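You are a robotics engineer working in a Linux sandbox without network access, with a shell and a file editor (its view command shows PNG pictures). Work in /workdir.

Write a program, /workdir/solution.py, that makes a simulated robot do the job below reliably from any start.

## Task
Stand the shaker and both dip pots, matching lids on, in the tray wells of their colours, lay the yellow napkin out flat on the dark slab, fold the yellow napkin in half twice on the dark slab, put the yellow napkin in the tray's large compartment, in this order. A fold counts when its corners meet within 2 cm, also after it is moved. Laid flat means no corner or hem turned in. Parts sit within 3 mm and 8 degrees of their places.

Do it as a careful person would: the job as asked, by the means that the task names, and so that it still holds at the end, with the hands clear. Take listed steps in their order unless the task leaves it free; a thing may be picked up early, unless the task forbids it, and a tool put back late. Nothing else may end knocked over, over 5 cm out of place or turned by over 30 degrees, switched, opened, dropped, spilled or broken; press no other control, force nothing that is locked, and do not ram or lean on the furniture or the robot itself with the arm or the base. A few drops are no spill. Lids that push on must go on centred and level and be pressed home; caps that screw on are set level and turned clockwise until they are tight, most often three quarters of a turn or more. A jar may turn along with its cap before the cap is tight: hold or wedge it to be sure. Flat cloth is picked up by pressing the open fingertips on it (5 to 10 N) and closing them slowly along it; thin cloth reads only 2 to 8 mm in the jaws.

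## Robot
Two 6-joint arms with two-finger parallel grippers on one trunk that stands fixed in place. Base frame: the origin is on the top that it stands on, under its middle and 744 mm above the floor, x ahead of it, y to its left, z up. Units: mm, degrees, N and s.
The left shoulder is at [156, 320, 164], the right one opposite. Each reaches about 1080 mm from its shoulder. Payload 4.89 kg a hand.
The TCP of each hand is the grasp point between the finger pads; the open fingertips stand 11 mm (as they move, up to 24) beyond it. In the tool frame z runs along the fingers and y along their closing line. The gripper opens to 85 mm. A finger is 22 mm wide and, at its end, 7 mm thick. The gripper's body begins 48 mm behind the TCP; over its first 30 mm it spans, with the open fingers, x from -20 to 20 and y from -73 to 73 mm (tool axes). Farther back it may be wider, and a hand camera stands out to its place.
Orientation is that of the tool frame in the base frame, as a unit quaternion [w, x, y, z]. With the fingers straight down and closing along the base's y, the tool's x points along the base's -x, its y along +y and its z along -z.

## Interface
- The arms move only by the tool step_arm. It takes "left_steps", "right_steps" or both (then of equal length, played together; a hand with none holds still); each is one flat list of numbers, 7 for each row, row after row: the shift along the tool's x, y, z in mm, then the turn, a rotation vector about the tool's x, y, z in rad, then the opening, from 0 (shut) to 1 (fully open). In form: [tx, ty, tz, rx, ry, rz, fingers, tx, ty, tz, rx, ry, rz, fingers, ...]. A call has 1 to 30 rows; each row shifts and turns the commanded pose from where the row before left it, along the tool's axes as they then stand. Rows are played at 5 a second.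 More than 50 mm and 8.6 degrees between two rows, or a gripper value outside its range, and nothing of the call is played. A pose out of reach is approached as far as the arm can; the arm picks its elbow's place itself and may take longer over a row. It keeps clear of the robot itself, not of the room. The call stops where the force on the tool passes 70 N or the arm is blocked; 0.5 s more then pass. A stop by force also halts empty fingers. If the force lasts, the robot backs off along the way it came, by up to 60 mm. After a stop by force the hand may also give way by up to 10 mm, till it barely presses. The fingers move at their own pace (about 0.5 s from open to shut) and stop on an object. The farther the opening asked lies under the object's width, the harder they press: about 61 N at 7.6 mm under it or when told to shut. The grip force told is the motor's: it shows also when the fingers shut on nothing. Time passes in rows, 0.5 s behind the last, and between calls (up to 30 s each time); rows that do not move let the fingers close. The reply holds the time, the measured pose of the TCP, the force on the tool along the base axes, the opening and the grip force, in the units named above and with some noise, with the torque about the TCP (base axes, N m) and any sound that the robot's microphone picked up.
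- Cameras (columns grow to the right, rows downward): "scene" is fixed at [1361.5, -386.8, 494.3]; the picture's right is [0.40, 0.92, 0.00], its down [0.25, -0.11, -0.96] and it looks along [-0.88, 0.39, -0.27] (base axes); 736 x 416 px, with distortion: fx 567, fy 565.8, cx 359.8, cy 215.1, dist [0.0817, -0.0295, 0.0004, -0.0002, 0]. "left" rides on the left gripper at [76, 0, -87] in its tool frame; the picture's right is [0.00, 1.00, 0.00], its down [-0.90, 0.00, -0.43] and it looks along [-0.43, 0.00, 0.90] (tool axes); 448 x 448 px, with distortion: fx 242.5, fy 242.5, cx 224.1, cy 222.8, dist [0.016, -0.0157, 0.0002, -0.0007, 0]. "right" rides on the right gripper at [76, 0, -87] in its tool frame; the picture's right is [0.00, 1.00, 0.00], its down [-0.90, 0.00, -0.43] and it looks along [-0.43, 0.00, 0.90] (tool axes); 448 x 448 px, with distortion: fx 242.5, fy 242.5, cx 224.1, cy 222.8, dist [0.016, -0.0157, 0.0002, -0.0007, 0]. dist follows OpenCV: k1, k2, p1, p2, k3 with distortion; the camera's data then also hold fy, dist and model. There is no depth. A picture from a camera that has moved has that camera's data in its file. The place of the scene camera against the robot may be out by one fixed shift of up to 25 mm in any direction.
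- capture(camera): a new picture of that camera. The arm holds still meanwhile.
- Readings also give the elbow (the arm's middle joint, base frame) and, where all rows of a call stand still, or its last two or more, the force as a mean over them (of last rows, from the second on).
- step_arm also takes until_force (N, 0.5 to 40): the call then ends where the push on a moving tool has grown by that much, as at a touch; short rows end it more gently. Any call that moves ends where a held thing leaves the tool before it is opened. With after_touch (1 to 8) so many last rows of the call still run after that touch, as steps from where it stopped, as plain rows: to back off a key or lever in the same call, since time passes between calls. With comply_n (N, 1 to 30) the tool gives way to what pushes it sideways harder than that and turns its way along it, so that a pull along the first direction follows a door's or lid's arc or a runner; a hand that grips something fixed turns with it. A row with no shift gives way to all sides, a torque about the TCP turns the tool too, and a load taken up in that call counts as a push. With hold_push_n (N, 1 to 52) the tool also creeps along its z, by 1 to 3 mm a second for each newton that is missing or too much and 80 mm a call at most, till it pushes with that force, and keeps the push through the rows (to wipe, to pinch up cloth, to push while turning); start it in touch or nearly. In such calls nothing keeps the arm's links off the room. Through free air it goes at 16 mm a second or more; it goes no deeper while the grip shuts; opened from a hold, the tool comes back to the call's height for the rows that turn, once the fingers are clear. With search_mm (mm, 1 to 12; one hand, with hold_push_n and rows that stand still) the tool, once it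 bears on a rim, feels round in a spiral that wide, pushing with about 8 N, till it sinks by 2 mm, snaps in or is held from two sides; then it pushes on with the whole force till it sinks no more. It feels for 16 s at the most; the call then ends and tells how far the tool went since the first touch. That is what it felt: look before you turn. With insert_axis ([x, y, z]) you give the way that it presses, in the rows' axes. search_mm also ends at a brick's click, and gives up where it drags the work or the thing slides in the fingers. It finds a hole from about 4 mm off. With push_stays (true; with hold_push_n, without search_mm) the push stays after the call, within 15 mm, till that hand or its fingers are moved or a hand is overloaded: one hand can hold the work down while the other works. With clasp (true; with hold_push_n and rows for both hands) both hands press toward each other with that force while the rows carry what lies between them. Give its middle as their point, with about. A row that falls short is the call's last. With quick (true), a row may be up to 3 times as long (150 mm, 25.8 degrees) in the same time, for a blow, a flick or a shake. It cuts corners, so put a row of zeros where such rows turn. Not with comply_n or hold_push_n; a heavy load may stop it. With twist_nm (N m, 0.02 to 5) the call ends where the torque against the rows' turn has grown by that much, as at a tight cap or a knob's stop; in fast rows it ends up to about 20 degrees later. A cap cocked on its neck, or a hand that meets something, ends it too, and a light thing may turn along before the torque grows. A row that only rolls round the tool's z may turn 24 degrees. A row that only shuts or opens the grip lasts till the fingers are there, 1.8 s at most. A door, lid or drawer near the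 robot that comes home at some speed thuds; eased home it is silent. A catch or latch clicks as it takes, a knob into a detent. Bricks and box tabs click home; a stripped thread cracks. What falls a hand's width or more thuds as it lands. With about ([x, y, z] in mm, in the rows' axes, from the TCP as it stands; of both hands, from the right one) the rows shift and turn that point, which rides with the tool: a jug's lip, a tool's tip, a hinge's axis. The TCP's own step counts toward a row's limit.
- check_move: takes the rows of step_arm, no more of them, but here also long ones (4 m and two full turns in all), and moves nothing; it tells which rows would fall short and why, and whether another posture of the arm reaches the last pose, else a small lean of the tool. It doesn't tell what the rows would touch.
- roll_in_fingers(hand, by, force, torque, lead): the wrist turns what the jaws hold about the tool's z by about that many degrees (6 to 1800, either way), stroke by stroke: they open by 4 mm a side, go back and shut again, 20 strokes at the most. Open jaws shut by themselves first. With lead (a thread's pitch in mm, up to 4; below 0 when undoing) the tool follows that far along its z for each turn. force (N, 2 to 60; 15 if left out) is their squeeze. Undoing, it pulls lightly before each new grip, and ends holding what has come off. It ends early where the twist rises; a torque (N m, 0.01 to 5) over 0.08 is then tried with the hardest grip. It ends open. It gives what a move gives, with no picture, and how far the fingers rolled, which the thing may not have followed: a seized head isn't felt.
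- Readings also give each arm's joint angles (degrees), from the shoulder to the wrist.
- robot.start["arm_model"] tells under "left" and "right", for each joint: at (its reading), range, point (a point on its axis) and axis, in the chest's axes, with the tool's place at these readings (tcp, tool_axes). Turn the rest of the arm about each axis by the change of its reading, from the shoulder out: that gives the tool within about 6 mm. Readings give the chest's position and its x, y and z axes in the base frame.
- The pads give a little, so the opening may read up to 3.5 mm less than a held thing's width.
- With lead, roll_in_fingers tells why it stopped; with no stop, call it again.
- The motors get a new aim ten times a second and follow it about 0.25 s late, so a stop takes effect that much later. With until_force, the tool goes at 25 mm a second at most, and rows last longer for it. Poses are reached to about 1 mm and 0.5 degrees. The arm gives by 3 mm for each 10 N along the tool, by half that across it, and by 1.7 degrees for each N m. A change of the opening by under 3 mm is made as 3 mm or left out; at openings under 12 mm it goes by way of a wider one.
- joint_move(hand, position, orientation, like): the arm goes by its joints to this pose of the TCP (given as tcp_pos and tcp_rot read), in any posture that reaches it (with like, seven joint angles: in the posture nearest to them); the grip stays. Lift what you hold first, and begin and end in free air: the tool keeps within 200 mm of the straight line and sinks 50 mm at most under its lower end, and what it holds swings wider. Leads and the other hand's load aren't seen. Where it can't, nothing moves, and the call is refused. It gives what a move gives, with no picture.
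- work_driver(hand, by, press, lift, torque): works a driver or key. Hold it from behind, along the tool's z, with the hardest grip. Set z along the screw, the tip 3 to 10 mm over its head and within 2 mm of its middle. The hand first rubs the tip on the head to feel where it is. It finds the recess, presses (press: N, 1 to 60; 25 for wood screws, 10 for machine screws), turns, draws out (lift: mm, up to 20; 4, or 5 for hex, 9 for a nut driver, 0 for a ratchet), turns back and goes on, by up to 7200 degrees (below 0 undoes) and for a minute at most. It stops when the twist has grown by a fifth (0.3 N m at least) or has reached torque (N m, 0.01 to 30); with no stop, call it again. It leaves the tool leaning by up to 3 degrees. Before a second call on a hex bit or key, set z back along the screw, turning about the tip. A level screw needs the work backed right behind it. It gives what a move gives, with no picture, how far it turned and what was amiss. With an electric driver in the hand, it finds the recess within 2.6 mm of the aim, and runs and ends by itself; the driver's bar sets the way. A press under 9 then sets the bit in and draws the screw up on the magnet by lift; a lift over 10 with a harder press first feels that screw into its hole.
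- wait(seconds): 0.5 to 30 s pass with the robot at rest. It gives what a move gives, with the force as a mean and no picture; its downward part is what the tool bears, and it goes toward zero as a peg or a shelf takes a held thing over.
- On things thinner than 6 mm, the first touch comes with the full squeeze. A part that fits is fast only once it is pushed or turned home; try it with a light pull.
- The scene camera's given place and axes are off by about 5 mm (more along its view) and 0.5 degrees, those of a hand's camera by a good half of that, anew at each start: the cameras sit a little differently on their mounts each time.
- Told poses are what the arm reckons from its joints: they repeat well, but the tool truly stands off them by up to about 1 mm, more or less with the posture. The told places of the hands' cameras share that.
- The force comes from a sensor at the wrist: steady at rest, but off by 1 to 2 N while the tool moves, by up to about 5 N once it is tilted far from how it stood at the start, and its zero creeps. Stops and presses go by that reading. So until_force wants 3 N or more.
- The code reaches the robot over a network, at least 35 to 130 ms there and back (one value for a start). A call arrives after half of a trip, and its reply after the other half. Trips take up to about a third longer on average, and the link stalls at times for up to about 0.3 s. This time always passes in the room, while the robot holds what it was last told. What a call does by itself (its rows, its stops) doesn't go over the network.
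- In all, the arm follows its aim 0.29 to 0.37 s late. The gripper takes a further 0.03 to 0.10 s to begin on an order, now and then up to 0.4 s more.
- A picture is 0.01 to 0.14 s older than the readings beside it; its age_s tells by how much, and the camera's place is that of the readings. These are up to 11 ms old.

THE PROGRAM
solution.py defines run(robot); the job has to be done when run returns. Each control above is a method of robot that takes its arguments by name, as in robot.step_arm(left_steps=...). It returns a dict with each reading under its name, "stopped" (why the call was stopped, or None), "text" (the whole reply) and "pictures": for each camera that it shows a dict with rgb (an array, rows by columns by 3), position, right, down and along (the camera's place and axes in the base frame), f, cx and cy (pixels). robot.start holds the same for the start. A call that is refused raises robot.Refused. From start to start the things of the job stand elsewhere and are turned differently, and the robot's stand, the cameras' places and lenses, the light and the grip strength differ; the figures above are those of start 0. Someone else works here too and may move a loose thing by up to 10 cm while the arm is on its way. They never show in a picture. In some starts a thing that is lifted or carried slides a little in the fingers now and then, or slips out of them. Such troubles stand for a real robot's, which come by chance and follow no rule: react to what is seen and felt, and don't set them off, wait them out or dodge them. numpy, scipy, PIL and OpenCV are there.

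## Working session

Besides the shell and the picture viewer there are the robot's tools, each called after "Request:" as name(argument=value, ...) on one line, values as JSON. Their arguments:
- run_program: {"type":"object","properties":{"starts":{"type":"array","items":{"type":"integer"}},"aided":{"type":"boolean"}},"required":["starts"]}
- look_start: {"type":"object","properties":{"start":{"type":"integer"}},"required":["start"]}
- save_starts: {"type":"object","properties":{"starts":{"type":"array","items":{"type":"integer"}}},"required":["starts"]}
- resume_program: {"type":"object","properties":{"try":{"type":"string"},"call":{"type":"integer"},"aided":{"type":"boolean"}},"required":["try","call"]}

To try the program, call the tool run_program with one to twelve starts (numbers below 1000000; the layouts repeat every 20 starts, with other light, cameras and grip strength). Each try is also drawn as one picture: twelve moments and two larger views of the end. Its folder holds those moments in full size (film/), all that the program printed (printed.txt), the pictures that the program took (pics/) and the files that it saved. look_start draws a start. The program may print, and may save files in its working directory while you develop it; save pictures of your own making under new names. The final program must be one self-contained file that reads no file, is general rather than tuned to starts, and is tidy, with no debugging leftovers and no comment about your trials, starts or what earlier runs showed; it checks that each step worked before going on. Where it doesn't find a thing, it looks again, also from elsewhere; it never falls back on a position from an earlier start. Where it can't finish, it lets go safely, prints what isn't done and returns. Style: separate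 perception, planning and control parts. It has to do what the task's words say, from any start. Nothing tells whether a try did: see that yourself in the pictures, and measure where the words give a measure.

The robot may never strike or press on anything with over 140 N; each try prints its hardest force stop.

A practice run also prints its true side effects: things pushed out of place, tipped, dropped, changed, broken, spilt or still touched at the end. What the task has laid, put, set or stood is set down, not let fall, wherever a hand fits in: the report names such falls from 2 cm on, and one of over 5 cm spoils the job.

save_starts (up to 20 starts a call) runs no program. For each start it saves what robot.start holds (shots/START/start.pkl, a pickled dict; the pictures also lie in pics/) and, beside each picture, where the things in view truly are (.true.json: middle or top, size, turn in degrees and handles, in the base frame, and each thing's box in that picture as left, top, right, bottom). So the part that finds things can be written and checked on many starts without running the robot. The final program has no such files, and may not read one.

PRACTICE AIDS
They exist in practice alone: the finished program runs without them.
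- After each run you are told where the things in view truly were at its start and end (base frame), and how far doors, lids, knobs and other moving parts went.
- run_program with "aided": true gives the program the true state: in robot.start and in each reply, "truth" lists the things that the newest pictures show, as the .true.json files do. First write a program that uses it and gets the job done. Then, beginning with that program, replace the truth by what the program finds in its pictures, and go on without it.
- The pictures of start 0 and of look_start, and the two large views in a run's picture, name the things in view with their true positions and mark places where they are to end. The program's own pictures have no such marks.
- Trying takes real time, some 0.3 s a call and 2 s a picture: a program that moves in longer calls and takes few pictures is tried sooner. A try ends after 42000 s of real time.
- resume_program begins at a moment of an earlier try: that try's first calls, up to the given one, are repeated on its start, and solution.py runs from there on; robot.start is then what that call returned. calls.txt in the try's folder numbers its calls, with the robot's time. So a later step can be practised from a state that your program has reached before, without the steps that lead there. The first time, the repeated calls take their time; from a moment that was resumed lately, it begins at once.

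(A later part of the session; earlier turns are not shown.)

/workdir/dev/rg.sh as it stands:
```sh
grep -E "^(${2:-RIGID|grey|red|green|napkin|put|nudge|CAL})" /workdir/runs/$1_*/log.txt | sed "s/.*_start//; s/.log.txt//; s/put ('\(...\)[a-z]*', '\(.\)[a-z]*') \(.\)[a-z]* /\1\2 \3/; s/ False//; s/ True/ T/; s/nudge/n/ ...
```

Request:
run_program(starts=[2640,2661,2642,2663,2645,2667,2648,2670,2652,2674,2656,2679], aided=true)

```text
start 2640: the program ran to its end; ended at 1667 s after 760 calls; force stops 0; side effects: none; picture: runs/040_start2640/film.png
truly, at the start (base frame, mm): bamboo tasting tray middle [371.0, 497.0, 5.0], turned -59.0 degrees; salsa pot middle [-82.0, -144.0, 16.0], turned 50.0 degrees; salsa pot lid middle [80.0, -99.0, 8.0], turned -134.0 degrees; guacamole pot middle [105.0, -299.0, 16.0], turned -128.0 degrees; guacamole pot lid middle [194.0, -242.0, 8.0], turned -53.0 degrees; pepper shaker middle [-87.0, 60.0, 24.0], turned -142.0 degrees; yellow napkin middle [242.0, 128.0, 1.0], its own corners [[304.0, 209.0, -3.0], [441.0, 174.0, -4.0], [328.0, 133.0, -2.0], [105.0, 13.0, -3.0]], 43% lying open; dark slab top [222.0, 125.0, -4.0], turned -122.0 degrees; tray's large compartment top [335.0, 476.0, 1.0], turned -59.0 degrees
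truly, at the end (base frame, mm): bamboo tasting tray middle [371.0, 497.0, 5.0], turned -59.0 degrees; salsa pot middle [429.0, 617.0, 21.0], turned 46.0 degrees; salsa pot lid middle [429.0, 617.0, 47.0], turned 19.0 degrees; guacamole pot middle [503.0, 490.0, 21.0], turned 62.0 degrees; guacamole pot lid middle [503.0, 490.0, 47.0], turned 107.0 degrees; pepper shaker middle [467.0, 554.0, 30.0], turned -171.0 degrees; yellow napkin middle [322.0, 474.0, 5.0], its own corners [[302.0, 367.0, 2.0], [312.0, 370.0, 10.0], [304.0, 369.0, 3.0], [309.0, 367.0, 3.0]], 24% lying open; dark slab top [222.0, 125.0, -4.0], turned -122.0 degrees; tray's large compartment top [334.0, 476.0, 1.0], turned -59.0 degrees

start 2661: the program ran to its end; ended at 1749 s after 823 calls; force stops 0; side effects: none; picture: runs/040_start2661/film.png
truly, at the start (base frame, mm): bamboo tasting tray middle [312.0, 471.0, 7.0], turned -170.0 degrees; salsa pot middle [359.0, -258.0, 18.0], turned -30.0 degrees; salsa pot lid middle [431.0, -149.0, 10.0], turned -138.0 degrees; guacamole pot middle [449.0, -337.0, 18.0], turned 132.0 degrees; guacamole pot lid middle [229.0, -128.0, 10.0], turned 9.0 degrees; pepper shaker middle [187.0, -247.0, 27.0], turned 53.0 degrees; yellow napkin middle [213.0, 129.0, 2.0], its own corners [[220.0, 231.0, -2.0], [353.0, 276.0, -3.0], [281.0, 181.0, 0.0], [160.0, -44.0, -3.0]], 43% lying open; dark slab top [284.0, 98.0, -3.0], turned -92.0 degrees; tray's large compartment top [304.0, 514.0, 3.0], turned -170.0 degrees
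truly, at the end (base frame, mm): bamboo tasting tray middle [312.0, 471.0, 7.0], turned -170.0 degrees; salsa pot middle [407.0, 370.0, 24.0], turned 40.0 degrees; salsa pot lid middle [408.0, 369.0, 51.0], turned -149.0 degrees; guacamole pot middle [256.0, 343.0, 24.0], turned 34.0 degrees; guacamole pot lid middle [255.0, 344.0, 51.0], turned -91.0 degrees; pepper shaker middle [332.0, 356.0, 32.0], turned 75.0 degrees; yellow napkin middle [377.0, 39.0, -3.0], its own corners [[204.0, -113.0, -2.0], [230.0, 200.0, 11.0], [543.0, 186.0, -15.0], [482.0, -75.0, 0.0]], 95% lying open; dark slab top [284.0, 98.0, -3.0], turned -92.0 degrees; tray's large compartment top [304.0, 514.0, 3.0], turned -170.0 degrees

start 2642: the program ran to its end; ended at 1204 s after 539 calls; force stops 0; side effects: none; picture: runs/040_start2642/film.png
truly, at the start (base frame, mm): bamboo tasting tray middle [295.0, 448.0, 7.0], turned 180.0 degrees; salsa pot middle [378.0, -238.0, 18.0], turned -100.0 degrees; salsa pot lid middle [160.0, -249.0, 11.0], turned -72.0 degrees; guacamole pot middle [115.0, -133.0, 18.0], turned -111.0 degrees; guacamole pot lid middle [216.0, -370.0, 11.0], turned 45.0 degrees; pepper shaker middle [18.0, -190.0, 26.0], turned 72.0 degrees; yellow napkin middle [248.0, 85.0, 4.0], its own corners [[270.0, 184.0, -1.0], [409.0, 209.0, -1.0], [324.0, 126.0, 1.0], [172.0, -79.0, -1.0]], 43% lying open; dark slab top [269.0, 64.0, -2.0], turned -101.0 degrees; tray's large compartment top [296.0, 490.0, 4.0], turned 180.0 degrees
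truly, at the end (base frame, mm): bamboo tasting tray middle [295.0, 448.0, 7.0], turned 180.0 degrees; salsa pot middle [367.0, 337.0, 23.0], turned 129.0 degrees; salsa pot lid middle [367.0, 336.0, 49.0], turned 58.0 degrees; guacamole pot middle [221.0, 337.0, 23.0], turned 149.0 degrees; guacamole pot lid middle [220.0, 337.0, 49.0], turned -36.0 degrees; pepper shaker middle [295.0, 338.0, 32.0], turned 129.0 degrees; yellow napkin middle [304.0, 493.0, 8.0], its own corners [[377.0, 409.0, 6.0], [375.0, 417.0, 12.0], [369.0, 411.0, 4.0], [368.0, 408.0, 5.0]], 24% lying open; dark slab top [269.0, 64.0, -2.0], turned -101.0 degrees; tray's large compartment top [296.0, 489.0, 4.0], turned 180.0 degrees

start 2663: the program ran to its end; ended at 2338 s after 1017 calls; force stops 0; side effects: none; picture: runs/040_start2663/film.png
truly, at the start (base frame, mm): bamboo tasting tray middle [333.0, 426.0, 7.0], turned 80.0 degrees; salsa pot middle [157.0, -191.0, 18.0], turned -175.0 degrees; salsa pot lid middle [303.0, -176.0, 10.0], turned 78.0 degrees; guacamole pot middle [440.0, -232.0, 18.0], turned -1.0 degrees; guacamole pot lid middle [411.0, -432.0, 10.0], turned 34.0 degrees; pepper shaker middle [313.0, -323.0, 28.0], turned 124.0 degrees; yellow napkin middle [249.0, 75.0, 1.0], its own corners [[246.0, 177.0, -3.0], [375.0, 234.0, -4.0], [313.0, 133.0, -1.0], [217.0, -102.0, -3.0]], 44% lying open; dark slab top [300.0, 54.0, -4.0], turned -93.0 degrees; tray's large compartment top [380.0, 419.0, 2.0], turned 80.0 degrees
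truly, at the end (base frame, mm): bamboo tasting tray middle [333.0, 427.0, 7.0], turned 80.0 degrees; salsa pot middle [157.0, -191.0, 18.0], turned -175.0 degrees; salsa pot lid middle [303.0, -176.0, 10.0], turned 78.0 degrees; guacamole pot middle [440.0, -232.0, 18.0], turned -1.0 degrees; guacamole pot lid middle [411.0, -432.0, 10.0], turned 34.0 degrees; pepper shaker middle [188.0, 385.0, 30.0], turned 12.0 degrees; yellow napkin middle [433.0, -71.0, -2.0], its own corners [[511.0, 7.0, -3.0], [509.0, 11.0, -2.0], [510.0, 5.0, -1.0], [501.0, 10.0, -4.0]], 27% lying open; dark slab top [300.0, 54.0, -4.0], turned -93.0 degrees; tray's large compartment top [380.0, 419.0, 2.0], turned 80.0 degrees

start 2645: the program ran to its end; ended at 1255 s after 595 calls; force stops 0; side effects: none; picture: runs/040_start2645/film.png
truly, at the start (base frame, mm): bamboo tasting tray middle [463.0, 421.0, 4.0], turned 165.0 degrees; salsa pot middle [7.0, -131.0, 16.0], turned -96.0 degrees; salsa pot lid middle [219.0, -428.0, 8.0], turned 159.0 degrees; guacamole pot middle [333.0, -335.0, 16.0], turned -44.0 degrees; guacamole pot lid middle [149.0, -209.0, 8.0], turned 102.0 degrees; pepper shaker middle [407.0, -252.0, 25.0], turned 47.0 degrees; yellow napkin middle [297.0, 36.0, -1.0], its own corners [[315.0, 137.0, -5.0], [452.0, 169.0, -6.0], [372.0, 81.0, -4.0], [227.0, -129.0, -5.0]], 43% lying open; dark slab top [318.0, 6.0, -6.0], turned -100.0 degrees; tray's large compartment top [475.0, 466.0, 0.0], turned 165.0 degrees
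truly, at the end (base frame, mm): bamboo tasting tray middle [463.0, 421.0, 4.0], turned 165.0 degrees; salsa pot middle [509.0, 283.0, 22.0], turned 177.0 degrees; salsa pot lid middle [509.0, 284.0, 50.0], turned 79.0 degrees; guacamole pot middle [354.0, 324.0, 22.0], turned -114.0 degrees; guacamole pot lid middle [355.0, 323.0, 50.0], turned -2.0 degrees; pepper shaker middle [432.0, 303.0, 31.0], turned -91.0 degrees; yellow napkin middle [471.0, 459.0, 4.0], its own corners [[527.0, 371.0, 5.0], [523.0, 364.0, 3.0], [521.0, 364.0, 2.0], [529.0, 365.0, 2.0]], 26% lying open; dark slab top [318.0, 6.0, -6.0], turned -100.0 degrees; tray's large compartment top [475.0, 465.0, 0.0], turned 165.0 degrees

start 2667: the program ran to its end; ended at 2773 s after 1092 calls; force stops 0; side effects: none; picture: runs/040_start2667/film.png
truly, at the start (base frame, mm): bamboo tasting tray middle [310.0, 315.0, 2.0], turned 177.0 degrees; salsa pot middle [309.0, -326.0, 13.0], turned 110.0 degrees; salsa pot lid middle [560.0, -298.0, 5.0], turned -119.0 degrees; guacamole pot middle [473.0, -299.0, 13.0], turned 88.0 degrees; guacamole pot lid middle [182.0, -310.0, 5.0], turned -81.0 degrees; pepper shaker middle [450.0, -438.0, 21.0], turned -66.0 degrees; yellow napkin middle [313.0, -40.0, -2.0], its own corners [[306.0, 61.0, -7.0], [433.0, 124.0, -7.0], [375.0, 20.0, -5.0], [283.0, -219.0, -6.0]], 44% lying open; dark slab top [324.0, -70.0, -8.0], turned -88.0 degrees; tray's large compartment top [313.0, 358.0, -2.0], turned 177.0 degrees
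truly, at the end (base frame, mm): bamboo tasting tray middle [310.0, 315.0, 2.0], turned 177.0 degrees; salsa pot middle [309.0, -326.0, 13.0], turned 110.0 degrees; salsa pot lid middle [560.0, -298.0, 5.0], turned -119.0 degrees; guacamole pot middle [473.0, -299.0, 13.0], turned 88.0 degrees; guacamole pot lid middle [182.0, -310.0, 5.0], turned -81.0 degrees; pepper shaker middle [245.0, 218.0, 23.0], turned -46.0 degrees; yellow napkin middle [302.0, 360.0, 3.0], its own corners [[246.0, 449.0, 3.0], [232.0, 441.0, -1.0], [234.0, 445.0, 9.0], [233.0, 444.0, 8.0]], 26% lying open; dark slab top [324.0, -70.0, -8.0], turned -88.0 degrees; tray's large compartment top [313.0, 358.0, -2.0], turned 177.0 degrees

start 2648: the program ran to its end; ended at 1315 s after 628 calls; force stops 0; side effects: none; picture: runs/040_start2648/film.png
truly, at the start (base frame, mm): bamboo tasting tray middle [325.0, 463.0, 6.0], turned 74.0 degrees; salsa pot middle [343.0, -161.0, 17.0], turned 150.0 degrees; salsa pot lid middle [449.0, -137.0, 9.0], turned -31.0 degrees; guacamole pot middle [418.0, -297.0, 17.0], turned -87.0 degrees; guacamole pot lid middle [231.0, -295.0, 9.0], turned 124.0 degrees; pepper shaker middle [242.0, -121.0, 26.0], turned -90.0 degrees; yellow napkin middle [215.0, 146.0, 1.0], its own corners [[201.0, 247.0, -3.0], [324.0, 317.0, -4.0], [272.0, 211.0, -2.0], [199.0, -32.0, -3.0]], 43% lying open; dark slab top [298.0, 112.0, -4.0], turned -92.0 degrees; tray's large compartment top [368.0, 451.0, 2.0], turned 74.0 degrees
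truly, at the end (base frame, mm): bamboo tasting tray middle [324.0, 463.0, 6.0], turned 74.0 degrees; salsa pot middle [190.0, 421.0, 23.0], turned 171.0 degrees; salsa pot lid middle [190.0, 421.0, 50.0], turned -31.0 degrees; guacamole pot middle [232.0, 570.0, 23.0], turned -117.0 degrees; guacamole pot lid middle [232.0, 571.0, 50.0], turned -132.0 degrees; pepper shaker middle [211.0, 496.0, 32.0], turned 10.0 degrees; yellow napkin middle [357.0, 460.0, 7.0], its own corners [[456.0, 504.0, 3.0], [449.0, 517.0, 2.0], [448.0, 513.0, 9.0], [452.0, 511.0, 3.0]], 26% lying open; dark slab top [298.0, 112.0, -4.0], turned -92.0 degrees; tray's large compartment top [367.0, 451.0, 2.0], turned 74.0 degrees

start 2670: the program ran to its end; ended at 2578 s after 1117 calls; force stops 0; side effects: none; picture: runs/040_start2670/film.png
truly, at the start (base frame, mm): bamboo tasting tray middle [306.0, 363.0, 6.0], turned -110.0 degrees; salsa pot middle [396.0, -259.0, 17.0], turned 119.0 degrees; salsa pot lid middle [184.0, -294.0, 10.0], turned 80.0 degrees; guacamole pot middle [274.0, -501.0, 17.0], turned -17.0 degrees; guacamole pot lid middle [94.0, -301.0, 10.0], turned 21.0 degrees; pepper shaker middle [197.0, -217.0, 25.0], turned -144.0 degrees; yellow napkin middle [241.0, 12.0, 2.0], its own corners [[254.0, 113.0, -2.0], [391.0, 150.0, -3.0], [313.0, 59.0, 0.0], [179.0, -157.0, -2.0]], 43% lying open; dark slab top [268.0, 3.0, -3.0], turned -99.0 degrees; tray's large compartment top [266.0, 377.0, 3.0], turned -110.0 degrees
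truly, at the end (base frame, mm): bamboo tasting tray middle [306.0, 362.0, 6.0], turned -110.0 degrees; salsa pot middle [436.0, 392.0, 23.0], turned 117.0 degrees; salsa pot lid middle [437.0, 343.0, 23.0], turned 152.0 degrees; guacamole pot middle [384.0, 255.0, 23.0], turned -51.0 degrees; guacamole pot lid middle [94.0, -301.0, 10.0], turned 21.0 degrees; pepper shaker middle [409.0, 323.0, 31.0], turned 83.0 degrees; yellow napkin middle [277.0, -17.0, 2.0], its own corners [[259.0, -220.0, -3.0], [198.0, -38.0, -3.0], [307.0, 199.0, 5.0], [297.0, -27.0, 0.0]], 53% lying open; dark slab top [268.0, 3.0, -3.0], turned -99.0 degrees; tray's large compartment top [266.0, 377.0, 3.0], turned -110.0 degrees

start 2652: the program ran to its end; ended at 1864 s after 816 calls; force stops 0; side effects: none; picture: runs/040_start2652/film.png
truly, at the start (base frame, mm): bamboo tasting tray middle [336.0, 546.0, 2.0], turned -148.0 degrees; salsa pot middle [465.0, -173.0, 13.0], turned 68.0 degrees; salsa pot lid middle [124.0, -119.0, 6.0], turned 42.0 degrees; guacamole pot middle [268.0, -163.0, 13.0], turned -88.0 degrees; guacamole pot lid middle [370.0, -119.0, 6.0], turned 81.0 degrees; pepper shaker middle [114.0, -239.0, 22.0], turned 132.0 degrees; yellow napkin middle [297.0, 162.0, -2.0], its own corners [[301.0, 264.0, -6.0], [434.0, 312.0, -7.0], [365.0, 216.0, -5.0], [252.0, -12.0, -6.0]], 44% lying open; dark slab top [312.0, 144.0, -8.0], turned -92.0 degrees; tray's large compartment top [312.0, 583.0, -2.0], turned -148.0 degrees
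truly, at the end (base frame, mm): bamboo tasting tray middle [335.0, 547.0, 2.0], turned -148.0 degrees; salsa pot middle [465.0, -173.0, 13.0], turned 68.0 degrees; salsa pot lid middle [124.0, -119.0, 6.0], turned 42.0 degrees; guacamole pot middle [268.0, -163.0, 13.0], turned -88.0 degrees; guacamole pot lid middle [370.0, -119.0, 6.0], turned 81.0 degrees; pepper shaker middle [382.0, 450.0, 24.0], turned 102.0 degrees; yellow napkin middle [306.0, 583.0, 3.0], its own corners [[199.0, 613.0, -1.0], [201.0, 611.0, 3.0], [207.0, 612.0, 3.0], [205.0, 614.0, 4.0]], 25% lying open; dark slab top [312.0, 144.0, -8.0], turned -92.0 degrees; tray's large compartment top [312.0, 584.0, -2.0], turned -148.0 degrees

start 2674: the program ran to its end; ended at 2649 s after 1137 calls; force stops 0; side effects: none; picture: runs/040_start2674/film.png
truly, at the start (base frame, mm): bamboo tasting tray middle [340.0, 462.0, 9.0], turned -35.0 degrees; salsa pot middle [297.0, -421.0, 19.0], turned -149.0 degrees; salsa pot lid middle [479.0, -225.0, 12.0], turned 147.0 degrees; guacamole pot middle [411.0, -441.0, 19.0], turned 160.0 degrees; guacamole pot lid middle [418.0, -335.0, 12.0], turned -110.0 degrees; pepper shaker middle [95.0, -279.0, 27.0], turned -41.0 degrees; yellow napkin middle [295.0, 32.0, 5.0], its own corners [[286.0, 133.0, 1.0], [412.0, 200.0, 0.0], [356.0, 94.0, 2.0], [270.0, -146.0, 1.0]], 44% lying open; dark slab top [331.0, 31.0, -1.0], turned -96.0 degrees; tray's large compartment top [316.0, 428.0, 5.0], turned -35.0 degrees
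truly, at the end (base frame, mm): bamboo tasting tray middle [340.0, 462.0, 9.0], turned -35.0 degrees; salsa pot middle [297.0, -421.0, 19.0], turned -149.0 degrees; salsa pot lid middle [479.0, -225.0, 12.0], turned 147.0 degrees; guacamole pot middle [411.0, -441.0, 19.0], turned 160.0 degrees; guacamole pot lid middle [418.0, -335.0, 12.0], turned -110.0 degrees; pepper shaker middle [523.0, 424.0, 20.0], turned -138.0 degrees; yellow napkin middle [312.0, 423.0, 11.0], its own corners [[421.0, 441.0, 6.0], [420.0, 453.0, 14.0], [413.0, 432.0, 16.0], [414.0, 427.0, 17.0]], 26% lying open; dark slab top [331.0, 31.0, -1.0], turned -96.0 degrees; tray's large compartment top [316.0, 428.0, 5.0], turned -35.0 degrees

start 2656: the program ran to its end; ended at 1471 s after 665 calls; force stops 1, the hardest at 91 N; side effects: none; picture: runs/040_start2656/film.png
truly, at the start (base frame, mm): bamboo tasting tray middle [216.0, 193.0, 7.0], turned -89.0 degrees; salsa pot middle [224.0, -494.0, 19.0], turned 10.0 degrees; salsa pot lid middle [-4.0, -259.0, 11.0], turned 55.0 degrees; guacamole pot middle [274.0, -637.0, 19.0], turned -171.0 degrees; guacamole pot lid middle [379.0, -445.0, 11.0], turned -37.0 degrees; pepper shaker middle [208.0, -389.0, 28.0], turned -48.0 degrees; yellow napkin middle [255.0, -134.0, 2.0], its own corners [[266.0, -33.0, -2.0], [401.0, 8.0, -3.0], [326.0, -85.0, -1.0], [198.0, -305.0, -2.0]], 43% lying open; dark slab top [261.0, -138.0, -3.0], turned -93.0 degrees; tray's large compartment top [169.0, 193.0, 3.0], turned -89.0 degrees; wooden rolling pin middle [-54.0, -961.0, 177.0], turned -85.0 degrees
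truly, at the end (base frame, mm): bamboo tasting tray middle [219.0, 192.0, 7.0], turned -89.0 degrees; salsa pot middle [339.0, 275.0, 25.0], turned 7.0 degrees; salsa pot lid middle [339.0, 274.0, 54.0], turned -174.0 degrees; guacamole pot middle [344.0, 113.0, 25.0], turned -51.0 degrees; guacamole pot lid middle [343.0, 114.0, 54.0], turned -16.0 degrees; pepper shaker middle [341.0, 194.0, 34.0], turned -52.0 degrees; yellow napkin middle [170.0, 186.0, 7.0], its own corners [[252.0, 118.0, 11.0], [254.0, 114.0, 10.0], [255.0, 119.0, 3.0], [248.0, 116.0, 11.0]], 26% lying open; dark slab top [261.0, -138.0, -3.0], turned -93.0 degrees; tray's large compartment top [172.0, 191.0, 3.0], turned -89.0 degrees

start 2679: the program ran to its end; ended at 1154 s after 549 calls; force stops 0; side effects: none; picture: runs/040_start2679/film.png
truly, at the start (base frame, mm): bamboo tasting tray middle [315.0, 385.0, 0.0], turned 7.0 degrees; salsa pot middle [20.0, -229.0, 10.0], turned -87.0 degrees; salsa pot lid middle [188.0, -298.0, 3.0], turned -177.0 degrees; guacamole pot middle [429.0, -447.0, 10.0], turned -31.0 degrees; guacamole pot lid middle [265.0, -375.0, 3.0], turned 15.0 degrees; pepper shaker middle [335.0, -255.0, 19.0], turned 108.0 degrees; yellow napkin middle [292.0, 9.0, -4.0], its own corners [[291.0, 112.0, -8.0], [421.0, 166.0, -9.0], [357.0, 67.0, -7.0], [250.0, -173.0, -8.0]], 43% lying open; dark slab top [306.0, -3.0, -10.0], turned -96.0 degrees; tray's large compartment top [321.0, 343.0, -4.0], turned 7.0 degrees
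truly, at the end (base frame, mm): bamboo tasting tray middle [314.0, 385.0, 0.0], turned 7.0 degrees; salsa pot middle [226.0, 486.0, 16.0], turned 160.0 degrees; salsa pot lid middle [225.0, 487.0, 42.0], turned 48.0 degrees; guacamole pot middle [374.0, 504.0, 16.0], turned -39.0 degrees; guacamole pot lid middle [373.0, 505.0, 42.0], turned -75.0 degrees; pepper shaker middle [301.0, 495.0, 25.0], turned -105.0 degrees; yellow napkin middle [328.0, 340.0, 0.0], its own corners [[388.0, 427.0, -2.0], [386.0, 433.0, -3.0], [389.0, 429.0, 2.0], [385.0, 428.0, -2.0]], 25% lying open; dark slab top [306.0, -3.0, -10.0], turned -96.0 degrees; tray's large compartment top [320.0, 343.0, -4.0], turned 7.0 degrees
```

```bash
cd /workdir; bash dev/rg.sh 040 "DROP|Trouble|put|RIGID|left" 1500
```

```text
2640: Trouble  let fall. | DROP grey shaker cap 46 tilt 0 z 0 at [374. 359.] found (1.8, 0)  | gres l0 -0.0 1.0 | Trouble  let fall. | DROP red pot cap 65 tilt 0 z 6 at [-19. -31.] found (0.8, 0)  | redp l0 1.8 0.4 | grep r45 0.1 0.7 | Trouble  a move stopped in row 15 (left hand)  the held thing left the tool; the commanded pose is now the measured one. | redl l0 -1.6 0.4 T | Trouble  let fall. | DROP green lid cap 105 tilt 41 z 11 at [-161.  128.] found (2.1, 40) astray | Trouble  a move stopped in row 2 (left hand)  the held thing left the tool; the commanded pose is now the measured one. | DROP green lid cap 119 tilt 46 z 12 at [-168.  127.] found (2.2, 46) astray | grel l-45 -0.7 0.4 T | grel l0 4.2 0.8 T | left T | RIGID 0.6/z5/t0 0.3/z5/t0 2.4/z5/t0 0.0/z39/t0 0.0/z39/t0 | left () |
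2642: Trouble  let fall. | DROP grey shaker cap 51 tilt 98 z -7 at [-254.  -44.] found (1.7, 95) astray | gres l-55 2.6 3.3 | gres r0 1.4 0.6 | Trouble  let fall. | DROP red pot cap 72 tilt 70 z 16 at [-142.  -75.] found (2.1, 72) astray | redp r-45 3.2 0.0 | redp r0 1.3 0.8 | grep r30 1.0 1.0 | redl l0 0.4 0.4 T | Trouble  let fall. | DROP green lid cap 98 tilt 0 z 1 at [-239.  105.] found (0.9, 0)  | grel l30 -1.3 0.8 T | left T | RIGID 0.5/z6/t0 0.5/z6/t0 2.1/z6/t0 1.0/z39/t0 1.0/z39/t0 | left () |
2645: Trouble  let fall. | DROP grey shaker cap 47 tilt 0 z 6 at [-169.    1.] found (1.4, 0)  | gres r0 1.1 0.8 | Trouble  a move stopped in row 2 (right hand)  the held thing left the tool; the commanded pose is now the measured one. | DROP grey shaker cap 66 tilt 0 z 0 at [-587.  -88.] found (1.3, 0)  | gres r0 0.9 1.4 | Trouble  let fall. | DROP red pot cap 85 tilt 0 z 6 at [-167.  -81.] found (1.3, 0)  | redp r0 2.5 0.9 | redp r0 0.6 1.4 | grep r0 -0.1 1.1 | redl r45 -1.2 2.4 T | Trouble  let fall. | DROP green lid cap 112 tilt 0 z 20 at [-212.   40.] found (2.8, 0) astray | grel r0 1.3 0.6 T | grel r0 -0.2 0.4 T | left T | RIGID 0.8/z6/t0 1.0/z6/t0 1.1/z6/t0 1.0/z42/t0 1.4/z42/t0 | left () |
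2648: Trouble  let fall. | DROP grey shaker cap 51 tilt 98 z -2 at [ 22. -46.] found (1.5, 96) astray | gres l55 2.3 1.5 | gres l30 0.4 1.0 | Trouble  let fall. | DROP red pot cap 72 tilt 0 z 6 at [-91. -57.] found (0.7, 0)  | redp r45 0.2 0.9 | grep l15 0.7 0.8 | redl r45 -2.3 1.3 T | Trouble  the fingers didn't get round the green lid. | Trouble  let fall. | DROP green lid cap 120 tilt 0 z 6 at [ 10. -18.] found (1.3, 0)  | grel l15 -1.1 1.3 T | left T | RIGID 0.6/z6/t0 0.8/z6/t0 1.0/z6/t0 0.0/z41/t0 1.0/z41/t0 | left () |
2652: Trouble  let fall. | DROP grey shaker cap 49 tilt 88 z 3 at [-153.   12.] found (0.6, 86) astray | Trouble  no arm reaches both the grey shaker and its place. | DROP grey shaker cap 66 tilt 88 z 3 at [-153.   12.] found (1.0, 87) astray | Trouble  no arm reaches both the grey shaker and its place. | DROP grey shaker cap 84 tilt 88 z 3 at [-153.   12.] found (0.4, 86) astray | Trouble  no arm reaches both the grey shaker and its place. | DROP grey shaker cap 102 tilt 88 z 3 at [-152.   12.] found (0.7, 87) astray | Trouble  no arm reaches both the grey shaker and its place. | DROP grey shaker cap 120 tilt 88 z 3 at [-153.   12.] found (1.2, 86) astray | Trouble  no arm reaches both the grey shaker and its place. | DROP grey shaker cap 137 tilt 88 z 3 at [-153.   12.] found (0.6, 87) astray | Trouble  no arm reaches both the grey shaker and its place. | DROP grey shaker cap 155 tilt 88 z 3 at [-153.   13.] found (0.9, 86) astray | Trouble  no arm reaches both the grey shaker and its place. | DROP grey shaker cap 173 tilt 88 z 3 at [-153.   12.] found (0.5, 85) astray | Trouble  no arm reaches both the grey shaker and its place. | DROP grey shaker cap 191 tilt 88 z 3 at [-153.   12.] found (0.9, 87) astray | Trouble  no arm reaches both the grey shaker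 and its place. | DROP grey shaker cap 209 tilt 88 z 3 at [-153.   12.] found (0.6, 87) astray | Trouble  no arm reaches both the grey shaker and its place. | DROP grey shaker cap 227 tilt 88 z 3 at [-153.   12.] found (0.6, 
2656: Trouble  let fall. | DROP grey shaker cap 48 tilt 87 z 2 at [-185.   73.] found (1.0, 85) astray | gres l-55 1.8 0.9 | gres r0 0.6 2.4 | Trouble  let fall. | DROP red pot cap 68 tilt 0 z 1 at [-253.   69.] found (1.2, 0)  | redp r0 9.9 0.6 | grep r0 -0.4 0.4 | redl l15 -2.3 1.2 T | Trouble  let fall. | DROP green lid cap 91 tilt 41 z 12 at [-174.  143.] found None astray | Trouble  the green lid isn't to be seen. | DROP green lid cap 106 tilt 41 z 12 at [-167.  141.] found (0.5, 39) astray | grel l-45 1.5 0.4 T | Trouble  a move stopped in row 11 (right hand)  the held thing left the tool; the commanded pose is now the measured one. | DROP green lid cap 122 tilt 0 z 1 at [-188.  384.] found (1.1, 0)  | grel r0 -0.9 0.2 T | left T | RIGID 1.3/z6/t0 1.9/z6/t0 1.3/z6/t0 1.0/z43/t0 1.0/z43/t0 | left () |
2661: Trouble  let fall. | DROP grey shaker cap 49 tilt 92 z 7 at [-143.  -21.] found (1.8, 91) astray | Trouble  no arm reaches both the grey shaker and its place. | DROP grey shaker cap 66 tilt 92 z 7 at [-143.  -21.] found (1.7, 91) astray | Trouble  no arm reaches both the grey shaker and its place. | DROP grey shaker cap 84 tilt 92 z 7 at [-143.  -21.] found (2.0, 91) astray | Trouble  no arm reaches both the grey shaker and its place. | DROP grey shaker cap 104 tilt 92 z 7 at [-143.  -21.] found (1.3, 88) astray | gres l-55 2.8 1.0 | gres l0 0.4 1.7 | redp r0 0.2 1.1 | Trouble  let fall. | DROP green pot cap 131 tilt 0 z 0 at [-818.  143.] found (0.3, 0)  | grep l15 0.0 0.7 | Trouble  let fall. | DROP red lid cap 150 tilt 0 z 0 at [-246.  -67.]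 found (1.1, 0)  | redl l0 -1.6 0.7 T | grel r15 -1.9 1.1 T | left T | RIGID 0.1/z6/t0 0.6/z6/t0 0.8/z6/t0 1.0/z40/t0 1.0/z40/t0 |
2663: Trouble  the fingers didn't get round the grey shaker. | Trouble  let fall. | DROP grey shaker cap 66 tilt 87 z 2 at [-186.  -64.] found (8.5, 84) astray | Trouble  no arm reaches both the grey shaker and its place. | DROP grey shaker cap 86 tilt 87 z 2 at [-186.  -64.] found (4.5, 84) astray | Trouble  no arm reaches both the grey shaker and its place. | DROP grey shaker cap 107 tilt 87 z 2 at [-186.  -64.] found (3.5, 88) astray | Trouble  no arm reaches both the grey shaker and its place. | DROP grey shaker cap 133 tilt 87 z 2 at [-186.  -64.] found (63.6, 91) astray | Trouble  no arm reaches both the grey shaker and its place. | DROP grey shaker cap 153 tilt 87 z 2 at [-186.  -64.] found (2.9, 87) astray | Trouble  no arm reaches both the grey shaker and its place. | DROP grey shaker cap 173 tilt 87 z 2 at [-186.  -64.] found (4.3, 86) astray | Trouble  no arm reaches both the grey shaker and its place. | DROP grey shaker cap 193 tilt 87 z 2 at [-186.  -64.] found (1.6, 86) astray | Trouble  no arm reaches both the grey shaker and its place. | DROP grey shaker cap 213 tilt 87 z 2 at [-186.  -64.] found (1.1, 86) astray | Trouble  no arm reaches both the grey shaker and its place. | DROP grey shaker cap 232 tilt 87 z 2 at [-186.  -64.] found (6.4, 85) astray | Trouble  no arm reaches both the grey shaker and its place. | DROP grey shaker cap 252 tilt 87 z 2 at [-186.  -64.] found (2.7, 87) astray | Trouble  no arm reaches both the grey shaker and its place. | DROP gr
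2667: Trouble  let fall. | DROP grey shaker cap 51 tilt 107 z 1 at [-146.   59.] found (1.9, 105) astray | Trouble  no arm reaches both the grey shaker and its place. | DROP grey shaker cap 71 tilt 107 z 1 at [-146.   59.] found (2.3, 106) astray | Trouble  no arm reaches both the grey shaker and its place. | DROP grey shaker cap 91 tilt 107 z 1 at [-146.   59.] found (1.5, 107) astray | Trouble  no arm reaches both the grey shaker and its place. | DROP grey shaker cap 111 tilt 107 z 1 at [-146.   59.] found (2.0, 104) astray | Trouble  no arm reaches both the grey shaker and its place. | DROP grey shaker cap 131 tilt 107 z 1 at [-146.   59.] found (1.7, 107) astray | Trouble  no arm reaches both the grey shaker and its place. | DROP grey shaker cap 155 tilt 107 z 1 at [-146.   59.] found (1.6, 105) astray | Trouble  no arm reaches both the grey shaker and its place. | DROP grey shaker cap 182 tilt 107 z 1 at [-146.   59.] found (1.5, 105) astray | Trouble  no arm reaches both the grey shaker and its place. | DROP grey shaker cap 203 tilt 107 z 1 at [-146.   59.] found (1.7, 106) astray | Trouble  no arm reaches both the grey shaker and its place. | DROP grey shaker cap 222 tilt 107 z 1 at [-146.   59.] found (1.5, 105) astray | Trouble  no arm reaches both the grey shaker and its place. | DROP grey shaker cap 244 tilt 107 z 1 at [-146.   59.] found (2.0, 104) astray | Trouble  no arm reaches both the grey shaker and its place. | DROP grey shaker cap 264 tilt 107 z 1 at [-146
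2670: Trouble  let fall. | DROP grey shaker cap 48 tilt 87 z 3 at [-141.  -15.] found (1.1, 82) astray | gres l-55 4.3 1.3 | gres l0 0.2 0.9 | Trouble  a move stopped in row 9 (left hand)  the held thing left the tool; the commanded pose is now the measured one. | redp l0 -0.0 0.4 | Trouble  a move stopped in row 1 (right hand)  the held thing left the tool; the commanded pose is now the measured one. | DROP green pot cap 87 tilt 0 z 0 at [-316.  822.] found (1.0, 0)  | grep r15 0.9 0.4 | Trouble  let fall. | DROP red lid cap 112 tilt 124 z 13 at [-173.  -27.] found (2.7, 117) astray | Trouble  no arm reaches both the red lid and its place. | DROP red lid cap 133 tilt 124 z 13 at [-172.  -28.] found (3.4, 115) astray | Trouble  no arm reaches both the red lid and its place. | DROP red lid cap 151 tilt 124 z 13 at [-173.  -27.] found None astray | Trouble  the red lid isn't to be seen. | DROP red lid cap 168 tilt 124 z 13 at [-173.  -27.] found (27.8, 108) astray | Trouble  no arm reaches both the red lid and its place. | DROP red lid cap 189 tilt 124 z 13 at [-173.  -28.] found (1.2, 117) astray | Trouble  no arm reaches both the red lid and its place. | DROP red lid cap 210 tilt 124 z 13 at [-173.  -27.] found (1.3, 121) astray | Trouble  no arm reaches both the red lid and its place. | DROP red lid cap 228 tilt 124 z 13 at [-173.  -27.] found None astray | Trouble  the red lid isn't to be seen. | DROP red lid cap 248 tilt 124 z 13 at [-173.  -28.] found (1.1, 120) astray | 
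2674: Trouble  let fall. | DROP grey shaker cap 53 tilt 98 z -8 at [-118.  172.] found (176.7, 0)  | Trouble  the fingers didn't get round the grey shaker. | DROP grey shaker cap 78 tilt 98 z -8 at [-118.  172.] found (0.8, 99) astray | Trouble  no arm reaches both the grey shaker and its place. | DROP grey shaker cap 104 tilt 98 z -8 at [-117.  172.] found (0.8, 97) astray | Trouble  a move stopped in row 15 (left hand)  the arm was blocked (forearm on something outside); the commanded pose is now  | DROP grey shaker cap 125 tilt 98 z -8 at [-118.  173.] found (177.1, 0)  | Trouble  the fingers didn't get round the grey shaker. | DROP grey shaker cap 150 tilt 98 z -8 at [-118.  173.] found (1.6, 103) astray | Trouble  no arm reaches both the grey shaker and its place. | DROP grey shaker cap 177 tilt 98 z -8 at [-118.  173.] found (1.0, 96) astray | Trouble  a move stopped in row 14 (left hand)  the arm was blocked (forearm on something outside); the commanded pose is now  | DROP grey shaker cap 201 tilt 98 z -8 at [-117.  172.] found (176.3, 0)  | Trouble  the fingers didn't get round the grey shaker. | DROP grey shaker cap 224 tilt 98 z -8 at [-118.  172.] found (0.7, 98) astray | Trouble  a move stopped in row 15 (left hand)  the arm was blocked (forearm on something outside); the commanded pose is now  | DROP grey shaker cap 250 tilt 98 z -8 at [-118.  171.] found (0.4, 95) astray | Trouble  a move stopped in row 14 (left hand)  the arm was blocked (forearm on something o
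2679: Trouble  let fall. | DROP grey shaker cap 55 tilt 98 z -7 at [486. 102.] found (2.0, 94) astray | gres r-55 2.7 1.0 | gres r15 -0.6 2.2 | redp r30 -0.1 0.4 | Trouble  let fall. | DROP green pot cap 78 tilt 0 z -1 at [-115.  207.] found (1.0, 0)  | grep l15 0.5 0.8 | Trouble  let fall. | DROP red lid cap 97 tilt 0 z 6 at [31. -9.] found (3.7, 0)  | redl l30 -1.2 4.2 T | grel r30 -2.3 1.4 T | left T | RIGID 0.9/z6/t0 2.5/z6/t0 1.6/z6/t0 1.4/z39/t0 1.4/z39/t0 | left () |
```

```bash
cd /workdir; for s in 2661 2663 2670 2674; do echo == $s; grep -E "^(>|Trouble|left|Traceback|   check)" runs/040_start$s/log.txt | awk '/^left/{p=1} p' | cut -c1-150 | uniq -c | head -32; done; grep -n -B6 -A6 "over 70\|passed\|force on" runs/040_start2656/log.txt | cut -c1-220 | head -40
```

```text
== 2661
      1 left True
      1 > s open 0.43 top 26 D [78] vis [330, 281, 275, 176] [33, 124, 3, 1] 207
      1 > s open 0.6 top 26 D [128, 186, 189, 264] vis [244, 330, 147, 308] [21, 5, 13, 1] 246
      1 > sl open 0.59 top 39 D [133, 185, 186, 263] vis [320, 146, 314, 236] [3, 7, 2, 22] 242
      1 > sh open 0.96 top 8 D [307, 319, 322, 326] vis [319, 323, 309, 314] [1, 3, 0, 6] 317
      1 > sm open 0.96 top 12 D [305, 319, 324, 325] vis [318, 318, 305, 314] [2, 1, 0, 7] 315
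      1 > f1 open 0.5 top 13 D [4, 10] vis [310, 154, 321, 155] [1, 2, 1, -1] 222
      1 > a open 0.49 top 20 D [8, 10] vis [152, 308, 159, 319] [0, 1, 3, 4] 221
      1 > f2 open 0.25 top 31 D [1, 3, 4, 6, 6, 7] vis [159, 156, 164, 157] [1, 6, 4, 0] 159
      1 > b open 0.25 top 26 D [1, 1, 2, 9, 9, 11] vis [163, 160, 149, 157] [4, 5, 6, 2] 157
      1 > in open 0.21 top 29 D [1, 1, 2, 27, 28, 28] vis [157, 165, 106, 152] [19, 4, 3, 3] 142
      1 > st open 0.5 top 36 D [98] vis [317, 230, 407, 180] [21, 130, 55, 18] 224
      1 > s open 0.6 top 35 D [145, 165, 168, 203] vis [186, 303, 279, 301] [15, 0, 42, 43] 248
      1 > s open 0.86 top 18 D [248, 260, 275, 315] vis [288, 311, 312, 301] [38, 6, 20, 2] 298
      1 > s open 0.73 top 28 D [221, 227, 237, 273] vis [324, 262, 310, 243] [32, 35, 1, 16] 275
      1 > sl open 0.89 top 24 D [252, 272, 275, 276] vis [305, 313, 319, 302] [5, 41, 4, 48] 303
      1 > sh open 0.97 top 15 D [267, 284, 315, 317] vis [319, 325, 314, 315] [2, 37, 3, 4] 316
      1 > sl open 0.95 top 27 D [268, 280, 314, 314] vis [315, 325, 313, 302] [1, 40, 3, 5] 311
== 2663
      1 left False
      1 > s open 0.44 top 26 D [80] vis [326, 276, 302, 175] [32, 149, 3, 2] 207
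      1 > s open 0.67 top 27 D [89] vis [178, 323, 256, 318] [-4, 8, 1, 8] 261
      1 > sl open 0.67 top 41 D [95] vis [318, 249, 317, 177] [1, 0, 8, -5] 259
      1 > sh open 0.97 top 5 D [314, 322, 324, 326] vis [316, 316, 315, 326] [5, 0, 4, 3] 320
      1 > sm open 0.98 top 20 D [311, 319, 324, 325] vis [315, 321, 314, 314] [4, 3, 2, 3] 317
      1 > f1 open 0.51 top 18 D [6, 12] vis [319, 155, 320, 159] [1, 0, 2, 0] 225
      1 > a open 0.51 top 24 D [11, 13] vis [154, 303, 157, 329] [-1, 4, 4, 2] 222
      1 > f2 open 0.26 top 17 D [4, 7, 8, 10, 11, 12] vis [165, 160, 160, 165] [5, -1, 3, 2] 163
      1 > b open 0.26 top 16 D [3, 5, 7, 8, 10, 10] vis [158, 155, 150, 156] [3, 0, 3, 1] 155
      1 > b open 0.26 top 15 D [3, 5, 6, 8, 10, 11] vis [158, 156, 151, 153] [2, 0, 1, 0] 156
      1 > b open 0.27 top 16 D [3, 4, 6, 8, 10, 10] vis [157, 156, 151, 155] [3, 0, 2, 2] 156
      1 left ()
== 2670
      1 left False
      1 > s open 0.43 top 26 D [80] vis [336, 290, 248, 175] [37, 101, 3, 2] 206
      1 > s open 0.65 top 31 D [89] vis [318, 251, 317, 179] [6, 4, 8, -1] 260
      1 > sl open 0.66 top 45 D [95] vis [311, 242, 320, 182] [2, 4, 8, -3] 258
      1 > sh open 0.95 top 16 D [296, 315, 322, 323] vis [308, 318, 322, 317] [0, 14, 1, 3] 317
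      1 > sl open 0.98 top 22 D [318, 323, 323, 325] vis [324, 312, 305, 325] [2, 4, 0, 5] 318
      1 > sh open 0.99 top 6 D [316, 325, 326, 329] vis [324, 325, 320, 310] [3, 2, 3, -1] 321
      1 > sm open 0.99 top 20 D [317, 324, 325, 325] vis [322, 306, 318, 315] [1, 0, 2, -1] 317
      1 > f1 open 0.51 top 14 D [4, 8] vis [320, 160, 323, 160] [0, 1, 6, 2] 228
      1 > a open 0.51 top 26 D [5, 14] vis [161, 321, 159, 307] [4, 1, 5, 6] 224
      1 > f2 open 0.26 top 17 D [1, 5, 5, 8, 9, 10] vis [158, 161, 162, 164] [0, 3, 1, 1] 161
      1 > b open 0.26 top 20 D [1, 6, 7, 10, 11, 16] vis [162, 161, 161, 154] [3, 2, 2, 1] 160
      1 > in open 0.24 top 24 D [1, 5, 5, 11, 12, 13] vis [166, 117, 158, 166] [2, 1, 14, 5] 149
      1 > st open 0.53 top 30 D [79] vis [329, 302, 448, 140] [0, 155, 39, 20] 230
      1 > s open 0.72 top 21 D [102, 260, 271, 278] vis [326, 205, 290, 292] [0, 20, 6, 30] 272
      1 > s open 0.7 top 24 D [128, 262, 266, 295] vis [295, 334, 193, 291] [31, 12, 22, 7] 270
      1 > st open 0.51 top 27 D [79] vis [302, 239, 369, 196] [36, 32, 16, 68] 226
      1 > sl open 0.53 top 23 D [99] vis [301, 248, 354, 210] [36, 30, 15, 64] 231
== 2674
      1 left False
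      1 > s open 0.44 top 25 D [80] vis [325, 276, 300, 175] [29, 146, 4, 1] 207
      1 > s open 0.67 top 35 D [100, 251, 251, 310] vis [177, 321, 272, 311] [-6, 13, 2, 5] 263
      1 > sl open 0.68 top 42 D [103, 249, 255, 310] vis [317, 272, 310, 178] [14, 5, 5, -6] 263
      1 > sh open 0.95 top 11 D [314, 315, 316, 323] vis [311, 310, 318, 313] [2, 3, 2, 1] 314
      1 > sm open 0.94 top 20 D [311, 314, 314, 323] vis [309, 307, 314, 316] [3, 4, 4, 3] 312
      1 > f1 open 0.47 top 21 D [8, 12] vis [307, 145, 325, 151] [0, 3, 5, -3] 217
      1 > a open 0.48 top 23 D [8, 12] vis [149, 321, 151, 308] [2, 5, -2, 0] 218
      1 > f2 open 0.26 top 27 D [6, 10, 16, 21, 21, 26] vis [160, 156, 159, 168] [2, 2, 1, 7] 161
      1 > b open 0.26 top 23 D [7, 12, 18, 22, 24, 30] vis [167, 158, 146, 170] [3, 2, 3, 11] 160
      1 > in open 0.26 top 26 D [5, 14, 15, 19, 22, 26] vis [156, 147, 160, 168] [6, -2, 8, 13] 157
      1 left ()
136-  #137 t311.9 step L [383.7, 145.3, 44.4] F[0.5, 0.3, 2.1] w40.3 g98  
137-  #138 t313.1 step L [384.2, 144.9, 70.9] F[0.3, -0.2, -0.6] w40.3 g98  
138-  #139 t319.9 step L [370.9, -241.8, 118.1] F[-0.1, 0.8, 1.0] w40.3 g98  
139-  #140 t322.9 step L [380.9, -261.1, 117.6] F[1.0, 0.2, 1.2] w40.3 g97  
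140-  #141 t323.8 step L [381.1, -260.3, 93.1] F[0.8, 0.2, 1.5] w40.3 g98  
141-  #142 t324.8 step L [380.6, -260.2, 95.0] F[0.8, 0.0, 1.4] w40.3 g98  
142:  #143 t329.6 step L [380.5, -260.4, 69.7] F[1.0, 0.3, 2.7] w40.3 g98 stopped in row 21 (left hand): the force on the tool changed by as much as was asked; the commanded pose now l 
143-  #144 t330.8 step L [380.5, -260.3, 69.7] F[1.0, 0.1, 2.3] w53.9 g0  
144-  #145 t333.3 step L [422.9, -143.2, 183.5] F[1.1, 0.2, 2.2] w84.7 g0  
145-  #146 t336.2 step R [546.7, -285.7, 415.1] F[-0.4, 0.2, -0.9] w85.3 g0  
146-  #147 t340.7 step L [341.3, -239.7, 202.0] F[-0.3, 0.7, -0.1] w84.7 g0  
147-  #148 cap050 left
148-put ('grey', 'shaker') left -55 1.8 0.9 False
--
155-  #157 t360.0 step R [376.1, -270.4, 69.1] F[0.0, -0.5, -0.7] w62.3 g0  
156-  #158 t361.5 step R [376.0, -270.4, 69.4] F[-0.7, -0.3, 0.4] w40.3 g98  
157-  #159 t362.6 step R [376.3, -270.2, 94.7] F[-0.1, -0.5, -2.0] w40.3 g97  
158-  #160 t369.2 step R [338.8, 195.3, 117.4] F[-0.6, 0.0, -1.7] w40.3 g98  
159-  #161 t370.1 step R [340.5, 195.6, 100.3] F[0.0, -0.7, -1.3] w40.3 g97  
160-  #162 t371.2 step R [340.6, 195.5, 102.8] F[0.0, -0.6, -1.6] w40.3 g97  
161:  #163 t375.8 step R [340.8, 195.9, 75.6] F[0.1, -0.5, -0.5] w40.3 g97 stopped in row 20 (right hand): the force on the tool changed by as much as was asked; the commanded pose now  
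162-  #164 t377.1 step R [340.7, 195.9, 75.5] F[0.0, -0.3, -0.9] w53.9 g0  
163-  #165 t379.6 step R [264.0, 181.5, 220.2] F[0.0, -0.6, -0.8] w85.3 g0  
164-  #166 t381.2 step L [494.3, 164.8, 415.2] F[-0.5, -0.2, 0.1] w84.7 g0  
165-  #167 t382.9 step R [292.1, 195.7, 208.4] F[-1.0, -2.8, -0.7] w85.3 g0  
166-  #168 cap053 right
167-put ('grey', 'shaker') right 0 0.6 2.4 False
--
221-  #224 t513.4 step R [421.3, 126.7, 35.4] F[-0.3, -0.8, -1.2] w85.3 g0  
222-  #225 t515.4 step R [421.3, 126.8, 35.8] F[-0.4, -0.8, -1.2] w57.7 g96  
223-  #226 t516.5 step R [421.5, 126.8, 61.7] F[0.1, -0.5, -2.9] w57.7 g97  
224-  #227 t521.8 step R [337.8, 277.0, 85.8] F[-0.2, -0.9, -2.3] w57.7 g96  
225-  #228 t522.6 step R [338.9, 276.6, 68.3] F[-0.1, -0.5, -1.9] w57.7 g97  
226-  #229 t523.7 step R [337.6, 276.2, 70.1] F[-0.2, -0.3, -2.0] w57.7 g96  
227:  #230 t527.2 step R [337.8, 276.6, 51.8] F[-0.1, -0.7, -1.1] w57.7 g96 stopped in row 15 (right hand): the force on the tool changed by as much as was asked; the commanded pose now  
228-  #231 t528.3 step R [340.5, 277.6, 53.9] F[-0.9, -0.6, -2.1] w57.7 g97  
229:  #232 t529.7 step R [340.3, 277.9, 51.7] F[-0.2, -0.5, -1.2] w57.7 g97 stopped in row 4 (right hand): the force on the tool changed by as much as was asked; the commanded pose now l 
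230-nudge 10.0 9.9
231-  #233 t530.8 step R [336.4, 275.3, 54.2] F[1.0, 0.5, -2.5] w57.7 g96  
232:  #234 t532.1 step R [336.6, 275.0, 51.9] F[-0.4, -0.7, -1.8] w57.7 g97 stopped in row 4 (right hand): the force on the tool changed by as much as was asked; the commanded pose now l 
```

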